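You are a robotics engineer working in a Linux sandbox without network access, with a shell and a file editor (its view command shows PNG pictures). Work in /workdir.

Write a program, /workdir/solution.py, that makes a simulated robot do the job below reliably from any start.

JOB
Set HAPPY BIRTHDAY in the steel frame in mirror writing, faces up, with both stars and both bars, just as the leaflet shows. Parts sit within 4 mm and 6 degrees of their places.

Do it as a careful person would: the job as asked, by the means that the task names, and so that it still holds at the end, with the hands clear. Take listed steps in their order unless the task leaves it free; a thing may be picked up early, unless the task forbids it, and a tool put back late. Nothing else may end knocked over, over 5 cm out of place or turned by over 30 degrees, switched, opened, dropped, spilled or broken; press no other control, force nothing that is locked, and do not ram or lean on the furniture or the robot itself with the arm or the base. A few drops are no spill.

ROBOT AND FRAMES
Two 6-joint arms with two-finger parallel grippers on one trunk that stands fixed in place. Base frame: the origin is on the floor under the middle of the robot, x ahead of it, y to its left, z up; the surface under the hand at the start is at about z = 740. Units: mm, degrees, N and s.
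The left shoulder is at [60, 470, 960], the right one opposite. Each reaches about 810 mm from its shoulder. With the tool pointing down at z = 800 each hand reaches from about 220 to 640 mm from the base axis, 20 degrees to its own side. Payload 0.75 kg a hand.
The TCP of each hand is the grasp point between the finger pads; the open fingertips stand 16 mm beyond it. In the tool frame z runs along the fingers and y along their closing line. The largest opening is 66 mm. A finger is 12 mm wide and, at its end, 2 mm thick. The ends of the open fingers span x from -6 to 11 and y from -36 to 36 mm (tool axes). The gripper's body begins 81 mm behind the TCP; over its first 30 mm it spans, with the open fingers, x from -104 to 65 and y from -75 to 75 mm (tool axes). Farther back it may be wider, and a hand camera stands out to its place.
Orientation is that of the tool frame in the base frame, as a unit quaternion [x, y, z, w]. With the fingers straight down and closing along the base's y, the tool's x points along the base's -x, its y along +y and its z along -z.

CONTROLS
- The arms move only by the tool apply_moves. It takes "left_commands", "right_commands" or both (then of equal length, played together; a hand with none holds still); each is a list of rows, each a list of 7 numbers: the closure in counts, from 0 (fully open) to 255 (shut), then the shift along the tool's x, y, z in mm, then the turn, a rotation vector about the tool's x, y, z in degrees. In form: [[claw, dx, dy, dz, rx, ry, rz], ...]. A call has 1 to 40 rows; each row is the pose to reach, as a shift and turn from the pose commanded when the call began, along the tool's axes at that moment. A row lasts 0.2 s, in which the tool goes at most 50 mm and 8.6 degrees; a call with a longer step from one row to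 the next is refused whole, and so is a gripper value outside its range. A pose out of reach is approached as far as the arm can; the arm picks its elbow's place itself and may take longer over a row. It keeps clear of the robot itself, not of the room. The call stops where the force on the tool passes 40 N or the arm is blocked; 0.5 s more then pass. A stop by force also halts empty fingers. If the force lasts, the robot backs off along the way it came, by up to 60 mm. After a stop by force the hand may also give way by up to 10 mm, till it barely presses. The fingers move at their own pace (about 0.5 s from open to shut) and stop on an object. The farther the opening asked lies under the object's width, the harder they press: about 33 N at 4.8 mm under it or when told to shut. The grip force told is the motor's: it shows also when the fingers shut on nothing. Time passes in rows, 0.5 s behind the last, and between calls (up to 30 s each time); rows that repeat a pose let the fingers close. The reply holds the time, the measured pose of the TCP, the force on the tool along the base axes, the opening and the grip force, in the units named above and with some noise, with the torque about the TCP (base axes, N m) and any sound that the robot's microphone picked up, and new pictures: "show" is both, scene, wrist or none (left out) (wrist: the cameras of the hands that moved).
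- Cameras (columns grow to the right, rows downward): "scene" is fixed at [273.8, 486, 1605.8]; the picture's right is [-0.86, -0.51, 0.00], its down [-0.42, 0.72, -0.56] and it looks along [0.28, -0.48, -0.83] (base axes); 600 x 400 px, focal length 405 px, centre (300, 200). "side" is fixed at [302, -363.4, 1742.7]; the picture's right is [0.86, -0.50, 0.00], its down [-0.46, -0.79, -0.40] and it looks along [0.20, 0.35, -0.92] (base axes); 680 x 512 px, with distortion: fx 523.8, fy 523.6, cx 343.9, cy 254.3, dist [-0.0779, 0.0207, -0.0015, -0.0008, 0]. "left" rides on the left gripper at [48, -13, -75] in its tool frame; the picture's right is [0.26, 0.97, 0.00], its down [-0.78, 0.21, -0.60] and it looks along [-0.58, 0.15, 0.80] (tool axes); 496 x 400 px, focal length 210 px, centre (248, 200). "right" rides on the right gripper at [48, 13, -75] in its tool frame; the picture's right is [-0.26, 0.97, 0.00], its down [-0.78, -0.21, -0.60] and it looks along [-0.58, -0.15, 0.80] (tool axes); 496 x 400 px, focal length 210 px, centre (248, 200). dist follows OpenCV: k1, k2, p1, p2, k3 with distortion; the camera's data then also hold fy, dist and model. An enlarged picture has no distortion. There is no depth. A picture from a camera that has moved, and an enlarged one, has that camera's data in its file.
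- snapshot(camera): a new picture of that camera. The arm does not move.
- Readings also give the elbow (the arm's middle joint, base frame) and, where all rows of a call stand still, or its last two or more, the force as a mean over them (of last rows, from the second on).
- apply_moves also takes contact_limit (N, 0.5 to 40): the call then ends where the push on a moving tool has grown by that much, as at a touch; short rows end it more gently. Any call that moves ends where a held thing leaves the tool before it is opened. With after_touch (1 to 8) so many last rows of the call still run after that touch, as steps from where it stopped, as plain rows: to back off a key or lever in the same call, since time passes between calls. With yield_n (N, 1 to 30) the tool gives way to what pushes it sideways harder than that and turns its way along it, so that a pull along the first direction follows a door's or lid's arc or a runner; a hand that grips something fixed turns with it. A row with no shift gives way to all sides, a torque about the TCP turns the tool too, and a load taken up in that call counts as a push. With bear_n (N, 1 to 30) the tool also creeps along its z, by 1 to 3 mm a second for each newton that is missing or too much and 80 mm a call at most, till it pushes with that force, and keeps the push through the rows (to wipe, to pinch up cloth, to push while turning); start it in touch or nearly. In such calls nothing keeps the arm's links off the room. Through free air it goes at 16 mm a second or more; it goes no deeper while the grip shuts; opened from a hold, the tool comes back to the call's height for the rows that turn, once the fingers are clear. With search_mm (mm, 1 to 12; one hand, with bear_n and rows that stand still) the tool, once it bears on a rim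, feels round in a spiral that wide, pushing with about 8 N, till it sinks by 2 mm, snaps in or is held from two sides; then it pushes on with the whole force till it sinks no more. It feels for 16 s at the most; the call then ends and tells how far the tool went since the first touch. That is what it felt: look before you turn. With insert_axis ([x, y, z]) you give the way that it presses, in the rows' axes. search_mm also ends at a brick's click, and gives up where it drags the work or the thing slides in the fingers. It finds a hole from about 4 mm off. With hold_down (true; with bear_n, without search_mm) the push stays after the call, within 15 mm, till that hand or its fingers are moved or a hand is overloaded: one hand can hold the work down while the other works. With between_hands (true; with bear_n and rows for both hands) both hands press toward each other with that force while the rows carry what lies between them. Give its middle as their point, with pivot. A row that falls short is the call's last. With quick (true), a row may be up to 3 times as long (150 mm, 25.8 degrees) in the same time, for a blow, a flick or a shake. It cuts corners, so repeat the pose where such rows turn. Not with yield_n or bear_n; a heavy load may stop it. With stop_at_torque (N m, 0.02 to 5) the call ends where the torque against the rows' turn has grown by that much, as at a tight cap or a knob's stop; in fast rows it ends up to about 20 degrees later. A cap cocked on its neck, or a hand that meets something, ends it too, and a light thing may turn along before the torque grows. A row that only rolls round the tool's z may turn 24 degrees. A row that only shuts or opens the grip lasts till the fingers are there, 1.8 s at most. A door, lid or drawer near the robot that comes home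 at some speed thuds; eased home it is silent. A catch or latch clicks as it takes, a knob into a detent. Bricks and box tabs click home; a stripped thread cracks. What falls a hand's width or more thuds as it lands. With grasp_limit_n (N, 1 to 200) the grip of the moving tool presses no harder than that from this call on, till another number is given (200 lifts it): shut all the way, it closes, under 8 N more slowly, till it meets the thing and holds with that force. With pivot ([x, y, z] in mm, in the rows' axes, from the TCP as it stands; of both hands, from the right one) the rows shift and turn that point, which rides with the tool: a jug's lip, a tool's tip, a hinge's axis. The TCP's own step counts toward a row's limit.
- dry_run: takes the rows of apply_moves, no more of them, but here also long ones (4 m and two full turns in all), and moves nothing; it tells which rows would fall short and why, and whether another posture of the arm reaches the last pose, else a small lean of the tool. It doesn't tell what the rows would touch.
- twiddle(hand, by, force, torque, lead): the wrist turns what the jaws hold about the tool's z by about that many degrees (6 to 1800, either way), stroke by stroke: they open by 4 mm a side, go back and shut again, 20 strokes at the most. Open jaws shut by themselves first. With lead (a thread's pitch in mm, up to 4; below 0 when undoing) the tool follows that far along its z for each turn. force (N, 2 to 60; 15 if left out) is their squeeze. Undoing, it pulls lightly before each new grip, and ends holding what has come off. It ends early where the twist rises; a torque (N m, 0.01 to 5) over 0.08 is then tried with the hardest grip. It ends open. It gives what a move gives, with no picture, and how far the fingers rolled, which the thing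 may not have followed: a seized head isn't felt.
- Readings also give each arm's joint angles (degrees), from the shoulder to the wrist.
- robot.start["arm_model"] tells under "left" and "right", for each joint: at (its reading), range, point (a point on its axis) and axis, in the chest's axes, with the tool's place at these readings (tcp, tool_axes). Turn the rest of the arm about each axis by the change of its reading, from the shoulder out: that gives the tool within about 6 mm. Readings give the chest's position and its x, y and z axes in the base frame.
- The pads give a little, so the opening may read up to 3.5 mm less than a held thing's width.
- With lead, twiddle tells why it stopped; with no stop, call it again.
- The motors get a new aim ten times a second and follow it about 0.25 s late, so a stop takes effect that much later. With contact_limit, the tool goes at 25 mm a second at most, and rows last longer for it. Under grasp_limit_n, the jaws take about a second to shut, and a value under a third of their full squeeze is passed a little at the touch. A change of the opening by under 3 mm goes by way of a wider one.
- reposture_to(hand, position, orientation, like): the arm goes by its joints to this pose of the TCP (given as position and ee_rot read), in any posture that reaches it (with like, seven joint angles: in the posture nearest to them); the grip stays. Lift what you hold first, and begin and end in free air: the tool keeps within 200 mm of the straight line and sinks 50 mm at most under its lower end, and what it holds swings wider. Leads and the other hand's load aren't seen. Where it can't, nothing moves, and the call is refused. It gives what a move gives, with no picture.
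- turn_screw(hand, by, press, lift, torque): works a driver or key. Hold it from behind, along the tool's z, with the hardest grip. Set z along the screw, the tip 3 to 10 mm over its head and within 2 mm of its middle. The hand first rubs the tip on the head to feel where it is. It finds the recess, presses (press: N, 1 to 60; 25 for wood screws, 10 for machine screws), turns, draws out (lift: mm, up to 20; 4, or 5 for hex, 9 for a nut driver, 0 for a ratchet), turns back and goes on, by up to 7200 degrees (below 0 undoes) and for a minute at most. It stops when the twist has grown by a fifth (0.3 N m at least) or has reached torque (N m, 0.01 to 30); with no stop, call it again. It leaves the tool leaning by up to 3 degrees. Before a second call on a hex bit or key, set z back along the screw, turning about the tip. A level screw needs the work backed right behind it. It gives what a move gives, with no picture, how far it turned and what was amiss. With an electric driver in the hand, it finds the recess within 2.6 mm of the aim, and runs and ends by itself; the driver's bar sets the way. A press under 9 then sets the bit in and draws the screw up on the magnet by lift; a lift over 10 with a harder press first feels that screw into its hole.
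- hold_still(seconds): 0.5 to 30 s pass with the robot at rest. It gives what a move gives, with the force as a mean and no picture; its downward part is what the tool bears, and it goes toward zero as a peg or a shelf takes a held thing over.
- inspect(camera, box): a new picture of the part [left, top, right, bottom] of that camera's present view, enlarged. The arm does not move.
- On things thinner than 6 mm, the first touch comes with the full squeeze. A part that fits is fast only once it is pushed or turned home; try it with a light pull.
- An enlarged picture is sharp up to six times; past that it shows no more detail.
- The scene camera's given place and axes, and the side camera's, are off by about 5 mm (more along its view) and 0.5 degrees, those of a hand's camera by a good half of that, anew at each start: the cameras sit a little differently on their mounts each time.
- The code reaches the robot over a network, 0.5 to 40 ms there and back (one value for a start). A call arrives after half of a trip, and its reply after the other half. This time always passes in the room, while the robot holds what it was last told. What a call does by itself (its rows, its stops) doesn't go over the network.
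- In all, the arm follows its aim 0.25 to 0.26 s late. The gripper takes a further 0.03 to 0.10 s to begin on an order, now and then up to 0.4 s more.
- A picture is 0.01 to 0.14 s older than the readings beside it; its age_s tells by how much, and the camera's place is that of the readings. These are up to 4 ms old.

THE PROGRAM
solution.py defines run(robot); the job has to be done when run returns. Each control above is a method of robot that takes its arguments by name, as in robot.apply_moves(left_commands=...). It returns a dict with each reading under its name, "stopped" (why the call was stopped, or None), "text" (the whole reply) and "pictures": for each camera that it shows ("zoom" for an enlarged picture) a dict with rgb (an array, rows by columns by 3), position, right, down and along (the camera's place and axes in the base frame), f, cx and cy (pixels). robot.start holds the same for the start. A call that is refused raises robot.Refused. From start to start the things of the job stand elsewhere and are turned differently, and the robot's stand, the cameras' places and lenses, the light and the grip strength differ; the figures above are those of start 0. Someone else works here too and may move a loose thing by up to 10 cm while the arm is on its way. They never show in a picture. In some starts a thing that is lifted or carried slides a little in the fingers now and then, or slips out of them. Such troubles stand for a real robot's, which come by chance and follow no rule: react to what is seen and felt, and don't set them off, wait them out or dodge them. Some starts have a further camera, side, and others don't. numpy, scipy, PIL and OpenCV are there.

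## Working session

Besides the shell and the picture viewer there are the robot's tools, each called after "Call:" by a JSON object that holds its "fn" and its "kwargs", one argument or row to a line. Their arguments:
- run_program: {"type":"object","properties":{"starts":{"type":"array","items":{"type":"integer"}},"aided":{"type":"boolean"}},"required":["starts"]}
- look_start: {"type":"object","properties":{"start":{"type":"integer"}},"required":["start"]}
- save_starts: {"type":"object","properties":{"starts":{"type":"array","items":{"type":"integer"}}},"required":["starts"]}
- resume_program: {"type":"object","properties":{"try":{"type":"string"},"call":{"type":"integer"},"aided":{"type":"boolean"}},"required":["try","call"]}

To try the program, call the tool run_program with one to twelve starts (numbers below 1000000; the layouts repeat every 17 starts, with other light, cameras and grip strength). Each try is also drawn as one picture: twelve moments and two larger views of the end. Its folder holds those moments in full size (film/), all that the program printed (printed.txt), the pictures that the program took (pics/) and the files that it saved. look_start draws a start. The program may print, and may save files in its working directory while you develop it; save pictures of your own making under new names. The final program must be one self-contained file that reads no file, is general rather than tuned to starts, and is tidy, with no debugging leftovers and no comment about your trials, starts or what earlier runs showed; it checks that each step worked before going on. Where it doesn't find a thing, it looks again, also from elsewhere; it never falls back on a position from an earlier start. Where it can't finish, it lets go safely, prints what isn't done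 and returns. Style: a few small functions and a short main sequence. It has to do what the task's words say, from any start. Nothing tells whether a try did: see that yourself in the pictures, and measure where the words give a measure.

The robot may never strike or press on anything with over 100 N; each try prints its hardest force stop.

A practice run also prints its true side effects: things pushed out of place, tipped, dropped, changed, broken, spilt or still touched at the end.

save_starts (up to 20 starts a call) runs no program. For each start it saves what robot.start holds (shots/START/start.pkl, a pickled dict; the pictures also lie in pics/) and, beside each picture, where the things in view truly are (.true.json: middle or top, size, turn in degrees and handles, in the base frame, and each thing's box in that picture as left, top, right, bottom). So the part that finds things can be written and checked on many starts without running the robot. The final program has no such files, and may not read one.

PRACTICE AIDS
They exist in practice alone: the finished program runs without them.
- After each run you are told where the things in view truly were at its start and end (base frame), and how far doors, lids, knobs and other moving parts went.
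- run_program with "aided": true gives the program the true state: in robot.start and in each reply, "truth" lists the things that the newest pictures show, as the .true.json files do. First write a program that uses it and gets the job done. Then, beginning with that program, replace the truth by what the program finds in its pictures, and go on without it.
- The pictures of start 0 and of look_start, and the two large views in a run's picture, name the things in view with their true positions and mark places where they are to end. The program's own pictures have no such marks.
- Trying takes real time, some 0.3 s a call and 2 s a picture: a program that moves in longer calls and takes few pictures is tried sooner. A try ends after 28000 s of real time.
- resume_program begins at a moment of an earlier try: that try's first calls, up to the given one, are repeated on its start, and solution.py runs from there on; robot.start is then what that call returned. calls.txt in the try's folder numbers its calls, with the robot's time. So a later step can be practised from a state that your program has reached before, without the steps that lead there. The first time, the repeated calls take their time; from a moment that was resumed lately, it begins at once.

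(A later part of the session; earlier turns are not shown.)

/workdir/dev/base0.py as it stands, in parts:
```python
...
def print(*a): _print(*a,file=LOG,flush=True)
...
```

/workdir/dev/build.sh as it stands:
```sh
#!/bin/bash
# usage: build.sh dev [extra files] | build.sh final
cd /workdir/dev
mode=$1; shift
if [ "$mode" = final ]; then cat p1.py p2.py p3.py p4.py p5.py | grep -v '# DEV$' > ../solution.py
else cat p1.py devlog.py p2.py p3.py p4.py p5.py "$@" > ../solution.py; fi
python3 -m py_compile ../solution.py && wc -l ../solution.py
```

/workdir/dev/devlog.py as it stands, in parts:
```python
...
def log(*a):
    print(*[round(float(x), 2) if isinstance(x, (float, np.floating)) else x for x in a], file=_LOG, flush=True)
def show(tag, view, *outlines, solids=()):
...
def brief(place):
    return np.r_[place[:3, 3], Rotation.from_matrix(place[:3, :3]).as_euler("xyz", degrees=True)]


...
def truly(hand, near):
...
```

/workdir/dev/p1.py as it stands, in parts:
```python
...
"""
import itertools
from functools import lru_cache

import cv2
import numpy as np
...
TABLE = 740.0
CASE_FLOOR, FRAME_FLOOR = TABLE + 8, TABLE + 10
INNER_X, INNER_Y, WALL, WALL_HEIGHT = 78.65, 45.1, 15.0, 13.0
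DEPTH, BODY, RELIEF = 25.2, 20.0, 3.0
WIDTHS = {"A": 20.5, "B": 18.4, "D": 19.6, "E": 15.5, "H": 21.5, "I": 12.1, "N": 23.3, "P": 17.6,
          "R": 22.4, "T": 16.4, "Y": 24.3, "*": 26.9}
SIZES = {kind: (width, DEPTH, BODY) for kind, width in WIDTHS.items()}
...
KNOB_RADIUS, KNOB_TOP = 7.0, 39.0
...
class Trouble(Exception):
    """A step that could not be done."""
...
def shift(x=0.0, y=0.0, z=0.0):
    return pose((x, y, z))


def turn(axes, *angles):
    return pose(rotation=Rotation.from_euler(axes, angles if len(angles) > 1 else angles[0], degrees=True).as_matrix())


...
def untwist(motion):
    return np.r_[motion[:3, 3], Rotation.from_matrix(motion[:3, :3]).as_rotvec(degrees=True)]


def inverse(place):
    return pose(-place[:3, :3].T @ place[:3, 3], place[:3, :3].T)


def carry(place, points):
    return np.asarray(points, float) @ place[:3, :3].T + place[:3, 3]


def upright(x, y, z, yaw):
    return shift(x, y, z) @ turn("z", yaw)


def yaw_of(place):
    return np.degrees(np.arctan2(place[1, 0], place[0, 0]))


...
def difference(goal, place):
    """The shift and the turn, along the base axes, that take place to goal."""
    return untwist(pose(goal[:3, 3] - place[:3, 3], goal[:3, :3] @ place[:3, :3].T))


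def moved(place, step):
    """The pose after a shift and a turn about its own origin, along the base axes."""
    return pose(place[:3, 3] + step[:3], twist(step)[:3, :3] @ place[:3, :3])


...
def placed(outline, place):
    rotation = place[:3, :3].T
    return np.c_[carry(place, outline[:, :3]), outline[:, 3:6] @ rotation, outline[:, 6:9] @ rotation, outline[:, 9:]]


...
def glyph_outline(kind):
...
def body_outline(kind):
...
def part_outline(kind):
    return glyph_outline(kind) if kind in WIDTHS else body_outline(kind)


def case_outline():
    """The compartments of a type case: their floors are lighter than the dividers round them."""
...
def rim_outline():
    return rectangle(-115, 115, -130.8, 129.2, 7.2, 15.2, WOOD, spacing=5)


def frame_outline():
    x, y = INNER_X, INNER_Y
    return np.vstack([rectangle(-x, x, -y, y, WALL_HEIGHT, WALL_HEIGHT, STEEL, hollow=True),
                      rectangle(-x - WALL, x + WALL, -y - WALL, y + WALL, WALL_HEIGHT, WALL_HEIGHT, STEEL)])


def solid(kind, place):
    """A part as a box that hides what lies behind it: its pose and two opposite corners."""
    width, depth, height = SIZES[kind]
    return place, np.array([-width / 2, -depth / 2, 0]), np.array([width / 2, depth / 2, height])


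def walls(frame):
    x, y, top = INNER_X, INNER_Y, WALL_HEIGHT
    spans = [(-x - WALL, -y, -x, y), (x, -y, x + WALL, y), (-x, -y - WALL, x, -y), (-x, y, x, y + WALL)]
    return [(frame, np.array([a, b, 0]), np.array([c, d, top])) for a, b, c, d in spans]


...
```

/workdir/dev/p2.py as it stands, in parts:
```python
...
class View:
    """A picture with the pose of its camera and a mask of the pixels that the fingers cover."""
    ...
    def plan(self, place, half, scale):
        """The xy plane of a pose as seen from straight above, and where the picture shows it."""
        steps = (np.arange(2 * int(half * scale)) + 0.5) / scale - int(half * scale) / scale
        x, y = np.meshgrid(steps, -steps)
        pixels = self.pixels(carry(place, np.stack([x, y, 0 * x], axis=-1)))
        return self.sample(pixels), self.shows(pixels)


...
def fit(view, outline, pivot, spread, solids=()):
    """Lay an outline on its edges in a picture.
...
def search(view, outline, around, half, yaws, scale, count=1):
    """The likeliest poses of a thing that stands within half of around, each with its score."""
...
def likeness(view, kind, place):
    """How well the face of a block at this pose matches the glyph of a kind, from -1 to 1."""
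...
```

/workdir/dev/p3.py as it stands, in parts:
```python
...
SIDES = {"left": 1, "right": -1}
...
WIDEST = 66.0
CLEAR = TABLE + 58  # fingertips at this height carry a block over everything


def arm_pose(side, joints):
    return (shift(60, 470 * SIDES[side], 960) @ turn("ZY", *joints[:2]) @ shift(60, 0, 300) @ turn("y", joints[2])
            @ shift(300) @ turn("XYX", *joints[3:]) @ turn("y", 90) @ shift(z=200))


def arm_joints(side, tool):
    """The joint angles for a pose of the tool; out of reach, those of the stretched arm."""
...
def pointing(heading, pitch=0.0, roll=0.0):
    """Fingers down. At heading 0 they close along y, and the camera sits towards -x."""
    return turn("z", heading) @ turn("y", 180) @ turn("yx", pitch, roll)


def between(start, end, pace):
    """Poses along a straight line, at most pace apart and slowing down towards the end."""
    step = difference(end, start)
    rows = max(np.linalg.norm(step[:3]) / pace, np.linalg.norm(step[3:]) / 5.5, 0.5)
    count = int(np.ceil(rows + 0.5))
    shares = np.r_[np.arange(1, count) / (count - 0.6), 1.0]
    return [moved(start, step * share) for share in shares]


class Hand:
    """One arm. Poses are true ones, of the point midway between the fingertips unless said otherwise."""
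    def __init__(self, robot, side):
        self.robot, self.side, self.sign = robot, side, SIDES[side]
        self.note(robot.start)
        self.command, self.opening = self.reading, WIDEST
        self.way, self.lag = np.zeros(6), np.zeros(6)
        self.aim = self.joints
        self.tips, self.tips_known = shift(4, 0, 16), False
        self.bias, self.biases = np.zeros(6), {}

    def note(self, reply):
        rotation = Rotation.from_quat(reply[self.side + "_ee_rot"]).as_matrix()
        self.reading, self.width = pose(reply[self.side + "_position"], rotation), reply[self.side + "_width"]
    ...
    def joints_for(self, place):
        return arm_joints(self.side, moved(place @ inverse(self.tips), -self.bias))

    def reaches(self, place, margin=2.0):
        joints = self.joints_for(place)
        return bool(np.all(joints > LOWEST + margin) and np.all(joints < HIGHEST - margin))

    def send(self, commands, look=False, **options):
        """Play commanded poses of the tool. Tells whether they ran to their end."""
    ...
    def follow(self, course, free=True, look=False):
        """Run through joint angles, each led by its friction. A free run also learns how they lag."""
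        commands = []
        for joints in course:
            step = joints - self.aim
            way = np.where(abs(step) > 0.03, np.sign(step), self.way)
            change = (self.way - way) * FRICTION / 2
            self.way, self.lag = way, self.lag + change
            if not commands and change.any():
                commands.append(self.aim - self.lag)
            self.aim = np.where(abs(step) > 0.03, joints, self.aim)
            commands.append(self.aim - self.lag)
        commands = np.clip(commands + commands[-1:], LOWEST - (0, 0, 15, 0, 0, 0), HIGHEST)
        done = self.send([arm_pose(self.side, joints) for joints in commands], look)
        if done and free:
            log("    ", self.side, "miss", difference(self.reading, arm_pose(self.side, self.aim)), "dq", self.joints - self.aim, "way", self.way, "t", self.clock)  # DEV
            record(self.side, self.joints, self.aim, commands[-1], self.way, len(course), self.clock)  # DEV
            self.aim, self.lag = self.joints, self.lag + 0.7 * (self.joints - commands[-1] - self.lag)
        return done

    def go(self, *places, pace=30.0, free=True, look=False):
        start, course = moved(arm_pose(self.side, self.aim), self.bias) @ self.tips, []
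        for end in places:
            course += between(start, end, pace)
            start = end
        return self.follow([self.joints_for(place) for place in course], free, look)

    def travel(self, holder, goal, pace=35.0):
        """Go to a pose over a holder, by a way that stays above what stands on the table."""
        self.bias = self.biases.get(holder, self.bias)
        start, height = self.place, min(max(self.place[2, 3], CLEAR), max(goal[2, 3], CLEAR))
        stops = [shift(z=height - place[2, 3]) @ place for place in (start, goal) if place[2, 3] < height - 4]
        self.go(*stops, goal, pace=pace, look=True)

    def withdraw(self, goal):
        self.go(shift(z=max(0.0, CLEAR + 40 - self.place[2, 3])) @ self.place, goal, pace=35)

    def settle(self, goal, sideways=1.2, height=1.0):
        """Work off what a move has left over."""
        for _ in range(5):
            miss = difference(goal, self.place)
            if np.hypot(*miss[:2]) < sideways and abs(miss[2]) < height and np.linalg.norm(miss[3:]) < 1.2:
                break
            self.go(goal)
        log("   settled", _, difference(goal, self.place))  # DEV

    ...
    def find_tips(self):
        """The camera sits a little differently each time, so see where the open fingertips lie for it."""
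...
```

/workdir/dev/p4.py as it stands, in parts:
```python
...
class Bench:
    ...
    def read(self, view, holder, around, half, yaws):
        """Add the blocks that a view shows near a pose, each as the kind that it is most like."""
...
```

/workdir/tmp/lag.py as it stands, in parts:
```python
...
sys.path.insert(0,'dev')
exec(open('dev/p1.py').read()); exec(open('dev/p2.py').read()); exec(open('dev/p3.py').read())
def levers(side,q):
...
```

```bash
cd /workdir && cat > tmp/reach.py <<'E'
import numpy as np
np.set_printoptions(precision=0, suppress=True, linewidth=200)
for f in ('p1','p2','p3'): exec(open(f'dev/{f}.py').read())
T=inverse(shift(4,0,16))
for side,s in SIDES.items():
    for h in (0,90,-90,180):
        print(side,h,arm_joints(side,shift(330,0,770)@pointing(h,0)@T))
print('slots')
for fy in (-50,-20,10):
  for fx in (310,350):
    F=upright(fx,fy,750,-90)
    print('frame',fx,fy)
    for side,x,y in (('left',69,-20),('left',40,30),('left',-45,-20),('right',-66,30),('right',-66,-20),('right',66,30)):
        s=SIDES[side]
        print('  ',side,x,y,arm_joints(side,F@shift(x,y,11)@pointing(90+90*s,15)@T), arm_joints(side,F@shift(x,y,60)@pointing(90+90*s,15)@T))
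    print('   blue',arm_joints('right',F@shift(0,-35,26)@pointing(90,-10)@T))
E
python3 tmp/reach.py; tail -5 runs/010_start4/printed.txt; tail -5 runs/010_start4/log.txt
```

```text
left 0 [-60.  50. -27.  -0.  66. -60.]
left 90 [ -60.   49.  -24.   -0.   65. -150.]
left -90 [-60.  51. -27.   0.  67.  30.]
left 180 [-60.  49. -25.   0.  66. 120.]
right 0 [ 60.  50. -27.   0.  66.  60.]
right 90 [ 60.  51. -27.  -0.  67. -30.]
right -90 [ 60.  49. -24.   0.  65. 150.]
right 180 [  60.   49.  -25.    0.   66. -120.]
slots
frame 310 -50
   left 69 -20 [ -67.   60.  -43.   -7.   59. -154.] [ -67.   56.  -45.   -7.   65. -154.]
   left 40 30 [ -61.   59.  -41.   -8.   59. -147.] [ -61.   55.  -43.   -8.   65. -148.]
   left -45 -20 [ -61.   40.   -2.  -11.   40. -143.] [ -61.   34.   -3.  -10.   46. -145.]
   right -66 30 [ 57.  45. -13.  11.  46. 140.] [ 57.  40. -14.  10.  52. 141.]
   right -66 -20 [ 62.  41.  -5.  11.  41. 144.] [ 62.  36.  -6.  10.  47. 146.]
   right 66 30 [ 46.  30.  17.  19.  33. 121.] [ 46.  24.  16.  16.  40. 125.]
   blue [ 67.  35.   3. -12.  49.  74.]
frame 350 -50
   left 69 -20 [ -63.   67.  -56.   -7.   66. -151.] [ -63.   63.  -59.   -7.   72. -152.]
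   left 40 30 [ -57.   67.  -56.   -9.   67. -145.] [ -57.   63.  -59.   -8.   73. -146.]
   left -45 -20 [ -57.   43.   -8.  -12.   43. -139.] [ -57.   38.   -9.  -11.   49. -141.]
   right -66 30 [ 53.  50. -22.  12.  51. 137.] [ 53.  45. -23.  11.  56. 138.]
   right -66 -20 [ 58.  44. -11.  11.  45. 140.] [ 58.  39. -13.  10.  51. 142.]
   right 66 30 [ 43.  34.  10.  18.  38. 119.] [ 43.  28.   9.  16.  44. 122.]
   blue [ 62.  37.  -2. -11.  51.  69.]
frame 310 -20
   left 69 -20 [ -65.   53.  -29.   -8.   52. -151.] [ -65.   49.  -30.   -7.   58. -152.]
   left 40 30 [ -59.   53.  -28.  -10.   53. -144.] [ -59.   48.  -29.   -9.   58. -145.]
   left -45 -20 [ -59.   36.    6.  -13.   36. -139.] [ -59.   30.    5.  -11.   43. -142.]
   right -66 30 [ 58.  50. -23.  10.  50. 143.] [ 58.  46. -24.   9.  56. 144.]
   right -66 -20 [ 63.  46. -14.   9.  45. 147.] [ 63.  41. -15.   9.  51. 149.]
   right 66 30 [ 49.  33.  11.  17.  35. 126.] [ 49.  27.  10.  15.  42. 129.]
   blue [ 68.  39.  -5. -12.  53.  75.]
frame 350 -20
   left 69 -20 [ -62.   58.  -38.   -8.   57. -148.] [ -62.   53.  -39.   -8.   63. -149.]
   left 40 30 [ -56.   58.  -38.  -10.   58. -141.] [ -56.   54.  -40.   -9.   64. -143.]
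   left -45 -20 [ -55.   39.   -1.  -13.   40. -136.] [ -55.   34.   -2.  -12.   46. -138.]
   right -66 30 [ 55.  55. -32.  10.  56. 140.] [ 55.  51. -34.  10.  61. 141.]
   right -66 -20 [ 59.  49. -21.  10.  49. 144.] [ 59.  44. -22.   9.  55. 145.]
   right 66 30 [ 45.  37.   4.  17.  40. 124.] [ 45.  31.   3.  15.  46. 126.]
   blue [ 64.  42. -11. -11.  55.  70.]
frame 310 10
   left 69 -20 [ -64.   48.  -18.   -9.   47. -149.] [ -64.   43.  -19.   -8.   53. -150.]
   left 40 30 [ -58.   48.  -18.  -11.   48. -141.] [ -58.   43.  -19.  -10.   54. -143.]
   left -45 -20 [ -57.   32.   13.  -15.   33. -135.] [ -57.   26.   12.  -13.   40. -138.]
   right -66 30 [ 60.  56. -34.   9.  56. 146.] [ 60.  52. -36.   8.  61. 147.]
   right -66 -20 [ 65.  51. -24.   8.  50. 150.] [ 65.  46. -25.   8.  56. 151.]
   right 66 30 [ 52.  36.   5.  15.  38. 131.] [ 52.  31.   4.  13.  44. 133.]
   blue [ 69.  44. -15. -11.  58.  75.]
frame 350 10
   left 69 -20 [ -60.   51.  -25.  -10.   51. -145.] [ -60.   47.  -27.   -9.   57. -146.]
   left 40 30 [ -54.   52.  -27.  -11.   53. -138.] [ -54.   47.  -28.  -10.   59. -140.]
   left -45 -20 [ -53.   36.    6.  -15.   37. -132.] [ -53.   30.    5.  -13.   44. -134.]
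   right -66 30 [ 57.  62. -46.   9.  62. 143.] [ 57.  58. -48.   9.  68. 144.]
   right -66 -20 [ 61.  55. -32.   9.  54. 147.] [ 61.  50. -33.   8.  60. 148.]
   right 66 30 [ 48.  40.  -3.  15.  42. 128.] [ 48.  35.  -4.  13.  49. 130.]
   blue [ 65.  47. -20. -10.  60.  70.]
    return self._answer()
           ~~~~~~~~~~~~^^
Refused: row 18 steps farther than a row can; nothing moved
  align right frame [ 5.27  8.71  4.93  3.29 -2.4  -4.77] 0.25
   [ v015_frame ]
     left miss [-1.18  1.44  1.73 -0.73 -1.05 -0.13] dq [ 0.71 -1.1   0.69 -0.61 -0.67  1.04] way [ 1. -1.  1.  1.  1.  1.] t 61.3
     right miss [-3.28  3.66  0.84  1.43 -0.74  0.07] dq [-0.1  -1.18  0.97  1.37 -0.7  -0.61] way [-1. -1. -1. -1.  1. -1.] t 64.9
locate frame [ 595.    -68.33  750.      0.      0.   -118.  ] 0.86
```

```bash
cd /workdir && cp -r dev tmp/dev_ctx2 && python3 - <<'E'
import re
p=open('dev/p1.py').read()
p=p.replace("import itertools\nfrom functools import lru_cache\n","import itertools\nfrom collections import namedtuple\nfrom functools import lru_cache\n")
open('dev/p1.py','w').write(p)

p=open('dev/p3.py').read()
p=p.replace('''CLEAR = TABLE + 58  # fingertips at this height carry a block over everything
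''','''CLEAR = TABLE + 50  # what moves at this height passes over everything
''')
p=p.replace('''def between(start, end, pace):
    """Poses along a straight line, at most pace apart and slowing down towards the end."""
    step = difference(end, start)
    rows = max(np.linalg.norm(step[:3]) / pace, np.linalg.norm(step[3:]) / 5.5, 0.5)
    count = int(np.ceil(rows + 0.5))
    shares = np.r_[np.arange(1, count) / (count - 0.6), 1.0]
    return [moved(start, step * share) for share in shares]
''','''def rows_between(side, start, end):
    """Poses of the tool from one set of joint angles to another, each within a row's step of the last."""
    step = difference(arm_pose(side, end), arm_pose(side, start))
    count = int(max(np.linalg.norm(step[:3]) / 45, np.linalg.norm(step[3:]) / 7.5, abs(end - start).max() / 10)) + 1
    return [arm_pose(side, joints) for joints in np.linspace(start, end, count + 1)[1:]]
''')
p=p.replace('''        self.bias, self.biases = np.zeros(6), {}
''','''        self.bias, self.biases = np.zeros(6), {}
        self.load = None
''')
p=p.replace('''                self.way, self.lag = np.zeros(6), np.zeros(6)
                return False
        return True
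''','''                self.way, self.lag = np.zeros(6), np.zeros(6)
            if self.load and self.width < self.load.width - 5:
                self.load.lose()
            if reply["stopped"]:
                return False
        return True
''')
p=p.replace('''        done = self.send([arm_pose(self.side, joints) for joints in commands], look)
''','''        starts = [arm_joints(self.side, self.command), *commands]
        done = self.send([row for pair in zip(starts, commands) for row in rows_between(self.side, *pair)], look)
''')
a=p.index("    def go(self, *places"); b=p.index("    def settle(")
p=p[:a]+'''    def go(self, *places, pace=30.0, free=True, look=False):
        """Move along straight lines, pace to a row, and slow down towards the end of each."""
        start, course = moved(arm_pose(self.side, self.aim), self.bias) @ self.tips, [self.aim]
        for end in places:
            step, roll = difference(end, start), course[-1][5]
            count = int(max(np.linalg.norm(step[:3]) / pace, np.linalg.norm(step[3:]) / 5.5) + 1.5)
            shares = np.r_[np.arange(1, count) / (count - 0.6), 1.0]
            line = np.array([self.joints_for(moved(start, step * share)) for share in shares])
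            line[:, 5] = roll + shares * (line[-1, 5] - roll)
            start, course = end, [*course, *line]
        return self.follow(course[1:], free, look)

    def travel(self, goal, look=False):
        """Go to a pose by a way that stays above what stands on the table."""
        clear = CLEAR + (self.load.hang if self.load else 10)
        start, height = self.place, max(min(self.place[2, 3], goal[2, 3]), clear)
        stops = [shift(z=height - place[2, 3]) @ place for place in (start, goal) if place[2, 3] < height - 4]
        self.go(*stops, goal, pace=35, look=look)

    def park(self):
        self.travel(shift(400, 330 * self.sign, 880) @ pointing(90 * self.sign, 15))

'''+p[b:]
open('dev/p3.py','w').write(p)
E
cat > dev/p4.py <<'E'
# ---------------------------------------------------------------- what lies on the table

class Holder:
    """A type case or the frame. It is what a hand's pose is corrected against."""

    def __init__(self, name, outline, rim, around, yaws):
        self.name, self.outline, self.rim, self.around, self.yaws = name, outline, rim, around, yaws
        self.place = None


class Part:
    """A block or a bar, with its pose in the axes of the holder that it lies in or near."""

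    def __init__(self, kind, holder, place):
        self.kind, self.holder, self.slot = kind, holder, None
        self.place = place

    @property
    def place(self):
        return self.holder.place @ self.local

    @place.setter
    def place(self, place):
        self.local = inverse(self.holder.place) @ place


def measure(view, kind, place, spread, solids=()):
    """The pose of a part that is expected near place, or None if it is not seen there."""
    pivot = place @ shift(z=SIZES[kind][2])
    motion, share = fit(view, placed(part_outline(kind), place), pivot, spread, solids)
    log("  measure", kind, untwist(inverse(pivot) @ motion @ pivot), share, likeness(view, kind, motion @ place) if kind in WIDTHS else "")  # DEV
    if share < 0.75 or kind not in WIDTHS: show(kind, view, placed(part_outline(kind), motion @ place), solids=solids)  # DEV
    return motion @ place if share > 0.75 else None


class Bench:
    """The robot's two hands and what it knows of the things on the table."""

    def __init__(self, robot):
        self.robot, self.parts = robot, []
        self.hands = {side: Hand(robot, side) for side in SIDES}
        self.frame = Holder("frame", frame_outline(), frame_outline(), upright(450, 0, FRAME_FLOOR, -90), range(-88, 90, 4))
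        self.cases = {side: Holder(side + " case", case_outline(), rim_outline(), upright(520, 270 * sign, CASE_FLOOR, -90),
                                   range(-45, 46, 3)) for side, sign in SIDES.items()}

    @property
    def set_parts(self):
        return [part for part in self.parts if part.slot]

    def solids(self, but=None):
        boxes = [solid(part.kind, part.place) for part in self.parts if part is not but]
        boxes += [solid(hand.load.kind, hand.load.place) for hand in self.hands.values() if hand.load]
        return boxes + (walls(self.frame.place) if self.frame.place is not None else [])

    def make_room(self, hand):
        for other in self.hands.values():
            if other is not hand and other.sign * other.place[1, 3] < 200:
                other.park()

    def overviews(self):
        """Views of the whole table, from ever other places."""
        fixed = [name for name in ("scene", "side") if name in self.robot.start["pictures"]]
        for x, y, z, heading in ((320, 430, 960, 25), (330, 200, 1020, 0), (400, 330, 1000, 60)):
            for hand in self.hands.values():
                hand.travel(shift(x, y * hand.sign, z) @ pointing(heading * hand.sign))
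            yield [View(self.robot.snapshot(camera=name)["pictures"][name]) for name in fixed]
            yield [hand.view() for hand in self.hands.values()]

    def locate(self, holder, views=None):
        """Find a holder roughly."""
        for views in itertools.chain([views] if views else [], self.overviews()):
            found = [search(view, holder.rim, holder.around, 250, holder.yaws, 0.3)[0] for view in views]
            place, score = max(found, key=lambda item: item[1])
            log("locate", holder.name, brief(place), score)  # DEV
            if score > 0.6:
                holder.place = place
                return
        raise Trouble(f"the {holder.name} was not found")

    def align(self, hand, holder):
        """Correct the hand's pose by how it sees the holder. Tells whether the holder was there."""
        before, solids = hand.bias, self.solids()
        marks = [placed(glyph_outline(part.kind)[::3], part.place) for part in self.set_parts
                 if hand.load and part.holder is holder and part.kind in WIDTHS]
        outline = np.vstack([placed(holder.outline, holder.place), *marks])
        first = (2.5, 2.5, 1.2, 0.7, 0.7, 0.7) if holder in hand.biases else (8, 8, 5, 3, 3, 3)
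        for spread in (first, (1.2, 1.2, 0.8, 0.4, 0.4, 0.4)):
            motion, share = fit(hand.view(), outline, hand.place, spread, solids)
            hand.bias = difference(inverse(motion) @ moved(hand.reading, hand.bias), hand.reading)
        log("  align", hand.side, holder.name, hand.bias, share)  # DEV
        if share < 0.9 or hand.load: show(holder.name[:5], hand.view(), outline, solids=solids)  # DEV
        if share < 0.7:
            hand.bias = before
            return False
        hand.biases[holder] = hand.bias
        return True

    def refind(self, hand, holder):
        """Take the holder's place from the hand's picture. Tells whether the holder was in it."""
        expected, planar = holder.place, [0, 1, 5]
        holder.place, before = search(hand.view(), holder.rim, expected, 130, range(-45, 46, 3), 0.3)[0][0], hand.bias
        for each in self.hands.values():
            each.biases.pop(holder, None)
        if not self.align(hand, holder):
            holder.place = expected
            return False
        seen = inverse(hand.place) @ holder.place
        hand.bias[planar] = before[planar]
        seen = hand.place @ seen
        holder.place = upright(*seen[:2, 3], expected[2, 3], yaw_of(seen))
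        log("refound", holder.name, brief(holder.place))  # DEV
        return True

    def visit(self, hand, holder, local):
        """Take the hand to a pose over a holder and align it there, wherever the holder has got to."""
        for _ in range(6):
            self.make_room(hand)
            expected, hand.bias = holder.place, hand.biases.get(holder, hand.bias)
            hand.travel(expected @ local, look=True)
            if not hand.tips_known:
                hand.find_tips()
            if any(holder in each.biases for each in self.hands.values()) and self.align(hand, holder):
                return
            if not self.refind(hand, holder):
                self.locate(holder)
            elif np.linalg.norm(holder.place[:2, 3] - expected[:2, 3]) < 20:
                return
        raise Trouble(f"the {hand.side} hand does not see the {holder.name}")

    def is_free(self, place, but=None):
        return all(np.linalg.norm(part.place[:2, 3] - place[:2, 3]) > 11 for part in self.parts if part is not but)

    def recheck(self, view, part):
        """Take a part's pose anew from a view. Tells whether it is still at or near its place."""
        def guesses():
            yield part.place
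            for place, _ in search(view, part_outline(part.kind), part.place, 20, range(-24, 25, 4), 1.2, 2):
                yield place

        for guess in guesses():
            place = measure(view, part.kind, guess, (2.5, 2.5, 0, 0, 0, 3), self.solids(but=part))
            if place is not None and self.is_free(place, but=part) and (part.kind not in WIDTHS or likeness(view, part.kind, place) > 0.8):
                part.place = place
                return True
        return False

    def read(self, view, holder, around, half, yaws):
        """Add the blocks that a view shows near a pose, each as the kind that it is most like."""
        seen = []
        for kind in WIDTHS:
            for place, score in search(view, glyph_outline(kind), around, half, yaws, 1.2, 3):
                if score > 0.45 and view.plan(place @ shift(z=BODY), 15, 1)[1].all():
                    seen.append((likeness(view, kind, place) + 0.3 * score, kind, place))
        for score, kind, place in sorted(seen, key=lambda item: -item[0]):
            if score > 1.02 and self.is_free(place):
                self.parts.append(Part(kind, holder, place))
                log("  read", kind, brief(self.parts[-1].local), score)  # DEV

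    def spot_bars(self, view, holder, around, half, yaws):
        for kind in {"brown", "blue"} - {part.kind for part in self.parts}:
            place, score = search(view, body_outline(kind), around, half, yaws, 0.7)[0]
            motion, share = fit(view, placed(body_outline(kind), place), place, (2, 2, 0, 0, 0, 2))
            log("  bar", kind, brief(inverse(holder.place) @ motion @ place), score, share)  # DEV
            show(kind, view, placed(body_outline(kind), motion @ place))  # DEV
            if score > 0.4 and share > 0.8:
                self.parts.append(Part(kind, holder, motion @ place))

    def take_stock(self, hand):
        case = self.cases[hand.side]
        for y in (-60, 0, 70):
            self.visit(hand, case, shift(hand.sign * 10, y - 20, 135) @ pointing(90 + 90 * hand.sign, 20))
            middle = case.place @ shift(0, y)
            self.read(hand.view(middle[:3, 3], 270), case, middle, 100, (-8, 0, 8))
        self.spot_bars(hand.view(), case, case.place @ shift(0, 90), 40, range(-12, 13, 3))

    def review(self, hand):
        """Look down on the frame and take the poses of the parts that are set."""
        hand.opening, unseen = WIDEST, self.set_parts
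        for x, y, z in ((25, 0, 75), (-10, 20, 95), (60, -20, 95)):
            self.visit(hand, self.frame, shift(-hand.sign * x, y, z) @ pointing(90 + 90 * hand.sign, 15))
            view = hand.view(carry(self.frame.place, (0, 0, BODY)), 240) if unseen else None
            unseen = [part for part in unseen if not self.recheck(view, part)]
            if view: show("review", view, *[placed(part_outline(part.kind), part.place) for part in self.set_parts])  # DEV
            if not unseen:
                break
        log("REVIEW", " ".join(f"{p.kind}({p.local[0, 3] - p.slot.x:.1f} {p.local[1, 3] - p.slot.y:.1f} {yaw_of(p.local):.0f})" for p in self.set_parts), "unseen", [p.kind for p in unseen], "t", hand.clock)  # DEV
        return unseen


E
cat > dev/p5.py <<'E'
# ---------------------------------------------------------------- handling

Slot = namedtuple("Slot", "kind x y toward last")
BITE = 9.0  # how far the fingertips reach down a block


def line(kinds, y, toward):
    """The places of parts that are packed, one after the other, against the wall that lies toward."""
    ends = np.cumsum([SIZES[kind][0] for kind in kinds])
    return [Slot(kind, toward * (INNER_X - end + SIZES[kind][0] / 2), y, toward, end == ends[-1])
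            for kind, end in zip(kinds, ends)]


def forme():
    """All places in the frame, in the order in which they are filled."""
    slots, edge_y = [], INNER_Y
    for kinds, toward in (("*YPPAH*", -1), (["brown"], 1), ("BIRTHDAY", 1), (["blue"], 1)):
        depth = SIZES[kinds[0]][1]
        slots += line(kinds, edge_y - depth / 2, toward)
        edge_y -= depth
    return slots


class Load:
    """A part in a hand. It is steered by its own pose in the axes of the holder that it is over."""

    def __init__(self, bench, hand, part, held):
        self.bench, self.hand, self.kind, self.holder = bench, hand, part.kind, part.holder
        self.held, self.width, self.hang = held, hand.width, inverse(held)[2, 3]
        hand.load = self

    @property
    def place(self):
        return self.hand.place @ self.held

    @property
    def local(self):
        return inverse(self.holder.place) @ self.place

    def tips(self, local):
        return self.holder.place @ local @ inverse(self.held)

    def lose(self):
        self.hand.load = None
        log("LOST", self.kind, brief(self.place), "t", self.hand.clock)  # DEV
        raise Trouble(f"the {self.kind} slipped out")

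    def hover(self, holder, local):
        """Carry the part to 29 mm over a pose, and see on the way how it sits in the fingers."""
        self.holder = holder
        self.bench.visit(self.hand, holder, shift(z=40) @ local @ inverse(self.held))
        view = self.hand.view(carry(self.place, (0, 0, BODY)), 60) if self.kind in WIDTHS else self.hand.view()
        place = measure(view, self.kind, self.place, (2, 1, 1.5, 0.7, 1.5, 1.5))
        if place is None:
            raise Trouble(f"the {self.kind} does not sit well in the fingers")
        self.held = inverse(self.hand.place) @ place
        self.tell("hover")  # DEV
        self.hand.settle(self.tips(shift(z=29) @ local), 2.0, 4.0)

    def lower(self, local):
        self.hand.go(self.tips(local), pace=10)
        self.hand.settle(self.tips(local), 2.0, 2.0)
        self.tell("lowered")  # DEV

    def slide(self, *poses):
        self.hand.go(*map(self.tips, poses), pace=4, free=False)
        self.tell("slid")  # DEV

    def press(self, goal, beyond, slack):
        """Aim ever farther beyond a pose, until no more than slack is missing along each axis."""
        for times in (1, 1.7, 2.5):
            self.slide(shift(*np.multiply(beyond, times)) @ goal)
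            if np.all((goal - self.local)[:3, 3] * np.sign(beyond) < slack):
                return shift(*np.multiply(beyond, times))
        raise Trouble(f"the {self.kind} does not go in")

    def release(self):
        """Let go and draw the fingers up. Returns the part as it should now stand."""
        hand, local = self.hand, self.local
        hand.load = None
        hand.grip(self.width + 9)
        hand.go(shift(z=30) @ hand.place, pace=10)
        part = Part(self.kind, self.holder, self.holder.place @ upright(*local[:2, 3], 0, yaw_of(local)))
        self.bench.parts.append(part)
        return part

    def tell(self, what):  # DEV
        log("  ", what, self.kind, brief(self.local), truly(self.hand, brief(self.local)), "F", self.hand.force, "w", self.hand.width)  # DEV


def within_reach(hand, place, grip):
    """The grip on a thing, leaning forward no more than the arm needs to reach it from above."""
    for lean in range(0, 32, 2):
        grasp = place @ grip(lean)
        if hand.reaches(grasp) and hand.reaches(shift(z=35) @ grasp):
            return grip(lean)
    raise Trouble("a part lies out of reach")


def grip_on(slot, hand, lean=0.0):
    """The pose of the fingertips in the axes of a part. On a block they keep clear of its neighbour."""
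    if slot.kind == "blue":
        return shift(z=KNOB_TOP - 13) @ pointing(90, -10 - lean)
    along, bite = (-hand.sign * 18, 8) if slot.kind == "brown" else (-slot.toward * 3, BITE)
    return shift(along, 0, SIZES[slot.kind][2] - bite) @ pointing(90 + 90 * hand.sign, 15, hand.sign * lean)


def pick(bench, hand, part, slot):
    hand.opening = 44
    grip = within_reach(hand, part.place, lambda lean: grip_on(slot, hand, lean))
    bench.visit(hand, part.holder, part.local @ shift(z=35) @ grip)
    seen = bench.recheck(hand.view(), part)
    bench.parts.remove(part)
    if not seen:
        raise Trouble(f"the {part.kind} is not where it was")
    grasp = part.place @ grip
    hand.go(grasp, pace=15)
    hand.settle(grasp, 1.5, 1.2)
    nominal = grip if part.kind == "blue" else grip_on(slot, hand)
    off = (inverse(part.place) @ hand.place - nominal)[:3, 3] * ((0, 1, 1) if part.kind == "blue" else (1, 0, 1))
    hand.grip(0, grasp_limit_n=200)
    log("gripped", part.kind, hand.width, off, "t", hand.clock)  # DEV
    if hand.width < 8:
        raise Trouble(f"the fingers missed the {part.kind}")
    return Load(bench, hand, part, inverse(shift(*off) @ nominal))


def free_from(bench, slot):
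    """How far along its row a block can come down without touching what is set already."""
    ends = [INNER_X]
    for part in bench.set_parts:
        if part.slot.y == slot.y:
            ends.append(slot.toward * part.local[0, 3] - abs(part.local[0, :2]) @ SIZES[part.kind][:2] / 2)
    return slot.toward * (min(ends) - WIDTHS[slot.kind] / 2 - 4.5)


def lay_block(bench, load, slot):
    """Set a block down beside its neighbour, with room for a finger behind it. A bar closes that gap later."""
    x, y = free_from(bench, slot), slot.y - (6 if slot.y > 0 else 10)
    load.hover(bench.frame, shift(x, y))
    if slot.last:
        load.lower(shift(x, y, WALL_HEIGHT + 1.5))
        lead = load.press(shift(slot.x, y, WALL_HEIGHT), (4 * slot.toward, 0, 0), 1.8)[0, 3]
        load.press(shift(slot.x + lead - 2 * slot.toward, y), (2 * slot.toward, 0, -3), (20, 1, 4))
    else:
        load.lower(shift(x, y, 6))
    load.press(shift(slot.x - slot.toward, slot.y - 1 if slot.y > 0 else y), (0, 0, -2), 3.5)


def lay_bar(bench, load, slot):
    """Dip one end of a bar into the frame, slide it up to the wall and lower the other end."""
    x, y = slot.x - 6 * slot.toward, slot.y - (16 if slot.kind == "brown" else 15)
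    load.hover(bench.frame, shift(x, y))
    load.lower(shift(x, y, WALL_HEIGHT + 1.5))
    if slot.kind == "blue":
        y = slot.y + load.press(shift(x, slot.y, WALL_HEIGHT), (0, 8, 0), 1.8)[1, 3]
    dip = shift(z=10) @ turn("y", 5 * slot.toward)
    load.slide(shift(x, y) @ dip)
    lead = load.press(shift(slot.x, y) @ dip, (4 * slot.toward, 0, 0), 1.8)[0, 3]
    load.press(shift(slot.x + lead - 2 * slot.toward, y), (2 * slot.toward, 0, -3), (20, 1, 3))
    load.slide(shift(slot.x - slot.toward, min(y, slot.y), -2))


def push_home(bench, hand, bar):
    """Push a bar, and the row behind it, against the far wall with the shut fingers."""
    frame, fingers = bench.frame.place, pointing(90 + 90 * hand.sign, 15)
    half = SIZES[bar.kind][1] / 2
    start = frame @ shift(0, bar.local[1, 3] - half - 14, 6) @ fingers
    hand.opening = 1
    hand.go(shift(z=30) @ start)
    hand.settle(shift(z=30) @ start, 2.5, 4)
    hand.go(start, pace=12)
    hand.go(frame @ shift(0, bar.slot.y - half + 4, 6) @ fingers, pace=4, free=False)
    log("pushed", brief(inverse(frame) @ hand.place))  # DEV
    hand.go(start, shift(z=30) @ start, pace=12)


def pinch_frame(bench, hand):
    frame = bench.frame

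    def grip(lean):
        return shift(0, -INNER_Y - WALL / 2, 3) @ pointing(0, 20, -lean)

    for hand.opening, height in ((WIDEST, 90), (42, 35)):
        bench.visit(hand, frame, shift(z=height) @ within_reach(hand, frame.place, grip))
    grasp = frame.place @ within_reach(hand, frame.place, grip)
    hand.go(grasp, pace=15)
    hand.settle(grasp, 2, 1.5)
    hand.grip(0, grasp_limit_n=200)
    log("pinch", hand.width)  # DEV


def pull_frame(bench, hand, goal):
    """Draw the pinched frame some way towards a place. Lifting its wall a little eases that."""
    start, yaw, lift = hand.place[:3, 3], yaw_of(bench.frame.place), 6.0
    aim = here = start[:2]
    for _ in range(15):
        if here[0] < goal[0] + 6 or start[0] - here[0] > 160 or hand.width < 8:
            break
        ahead = np.array([max(here[0] - 90, goal[0] - 30), goal[1]]) - here
        lead = aim - here + ahead * min(25, here[0] - goal[0]) / np.linalg.norm(ahead)
        aim = here + lead * min(1, 80 / np.linalg.norm(lead))
        place = upright(*aim, start[2] + lift, -90 + (yaw + 90) * np.exp((here[0] - start[0]) / 80))
        if not hand.go(place @ within_reach(hand, place, lambda lean: pointing(0, 20, -lean)), pace=8, free=False):
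            aim = hand.place[:2, 3]
        here, lift = hand.place[:2, 3], np.clip(lift + start[2] + 2 - hand.place[2, 3], 0, 12)
        log("drag", aim, brief(hand.place), lift, hand.width, hand.force)  # DEV
    for _ in range(2):
        hand.go(shift(z=start[2] - hand.place[2, 3]) @ hand.place, free=False)
    hand.grip(42)
    bench.frame.place = upright(*hand.place[:2, 3], FRAME_FLOOR, yaw_of(hand.place) + 180) @ shift(0, INNER_Y + WALL / 2)
    for each in bench.hands.values():
        each.biases.pop(bench.frame, None)


def fetch_frame(bench):
    """Draw the frame out from between the cases, to where both arms reach all of it."""
    hand, frame = bench.hands["right"], bench.frame
    left, right = (placed(case.rim, case.place)[:, 1] for case in bench.cases.values())
    lane = np.clip(-15, right.max() + 115, left.min() - 115)
    for _ in range(6):
        if frame.place[0, 3] < 345:
            bench.review(hand)
            log("frame at", brief(frame.place), lane)  # DEV
            if frame.place[0, 3] < 350:
                bench.review(bench.hands["left"])
                return
        pinch_frame(bench, hand)
        pull_frame(bench, hand, (260, lane))
    raise Trouble("the frame could not be drawn near")


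# ---------------------------------------------------------------- the job

def fill(bench, slot):
    part = next((part for part in bench.parts if part.kind == slot.kind and not part.slot), None)
    if part is None:
        raise Trouble(f"no {slot.kind} was found")
    hand = bench.hands["left" if part.place[1, 3] > bench.frame.place[1, 3] else "right"]
    load = pick(bench, hand, part, slot)
    (lay_block if slot.kind in WIDTHS else lay_bar)(bench, load, slot)
    part = load.release()
    part.slot = slot
    if slot.kind == "brown":
        push_home(bench, hand, part)
    if slot.kind not in WIDTHS:
        for each in bench.set_parts:
            each.local[1, 3] = each.slot.y
    if bench.review(hand):
        raise Trouble("a part is not seen")


def job(bench):
    views = [View(picture) for name, picture in bench.robot.start["pictures"].items() if name not in SIDES]
    for holder in (bench.frame, *bench.cases.values()):
        bench.locate(holder, views)
    for hand in bench.hands.values():
        bench.take_stock(hand)
    fetch_frame(bench)
    for slot in forme():
        fill(bench, slot)


def run(robot):
    bench = Bench(robot)
    try:
        job(bench)
    except Trouble as trouble:
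        print("Not done:", trouble)
        log("TROUBLE", trouble)  # DEV
        for side, hand in bench.hands.items(): show("end", hand.view())  # DEV
        return  # DEV
    for hand in bench.hands.values():
        hand.park()
E
dev/build.sh dev
```

```text
1084 ../solution.py
```

```bash
cd /workdir && python3 - <<'E'
p=open('dev/p5.py').read()
p=p.replace('''        """Aim ever farther beyond a pose, until no more than slack is missing along each axis."""
        for times in (1, 1.7, 2.5):
            self.slide(shift(*np.multiply(beyond, times)) @ goal)
            if np.all((goal - self.local)[:3, 3] * np.sign(beyond) < slack):
                return shift(*np.multiply(beyond, times))
        raise Trouble(f"the {self.kind} does not go in")
''','''        """Aim ever farther beyond a pose, until no more than slack is missing. Returns that lead."""
        for times in (1, 1.7, 2.5):
            lead = shift(*np.multiply(beyond, times))
            self.slide(lead @ goal)
            if np.all((goal - self.local)[:3, 3] * np.sign(beyond) < slack):
                break
        return lead
''')
p=p.replace('''        hand, local = self.hand, self.local
        hand.load = None
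''','''        hand, local = self.hand, self.local
        if local[2, 3] > 4.5:
            raise Trouble(f"the {self.kind} does not go in")
        hand.load = None
''')
open('dev/p5.py','w').write(p)
E
dev/build.sh dev
```

```text
1087 ../solution.py
```

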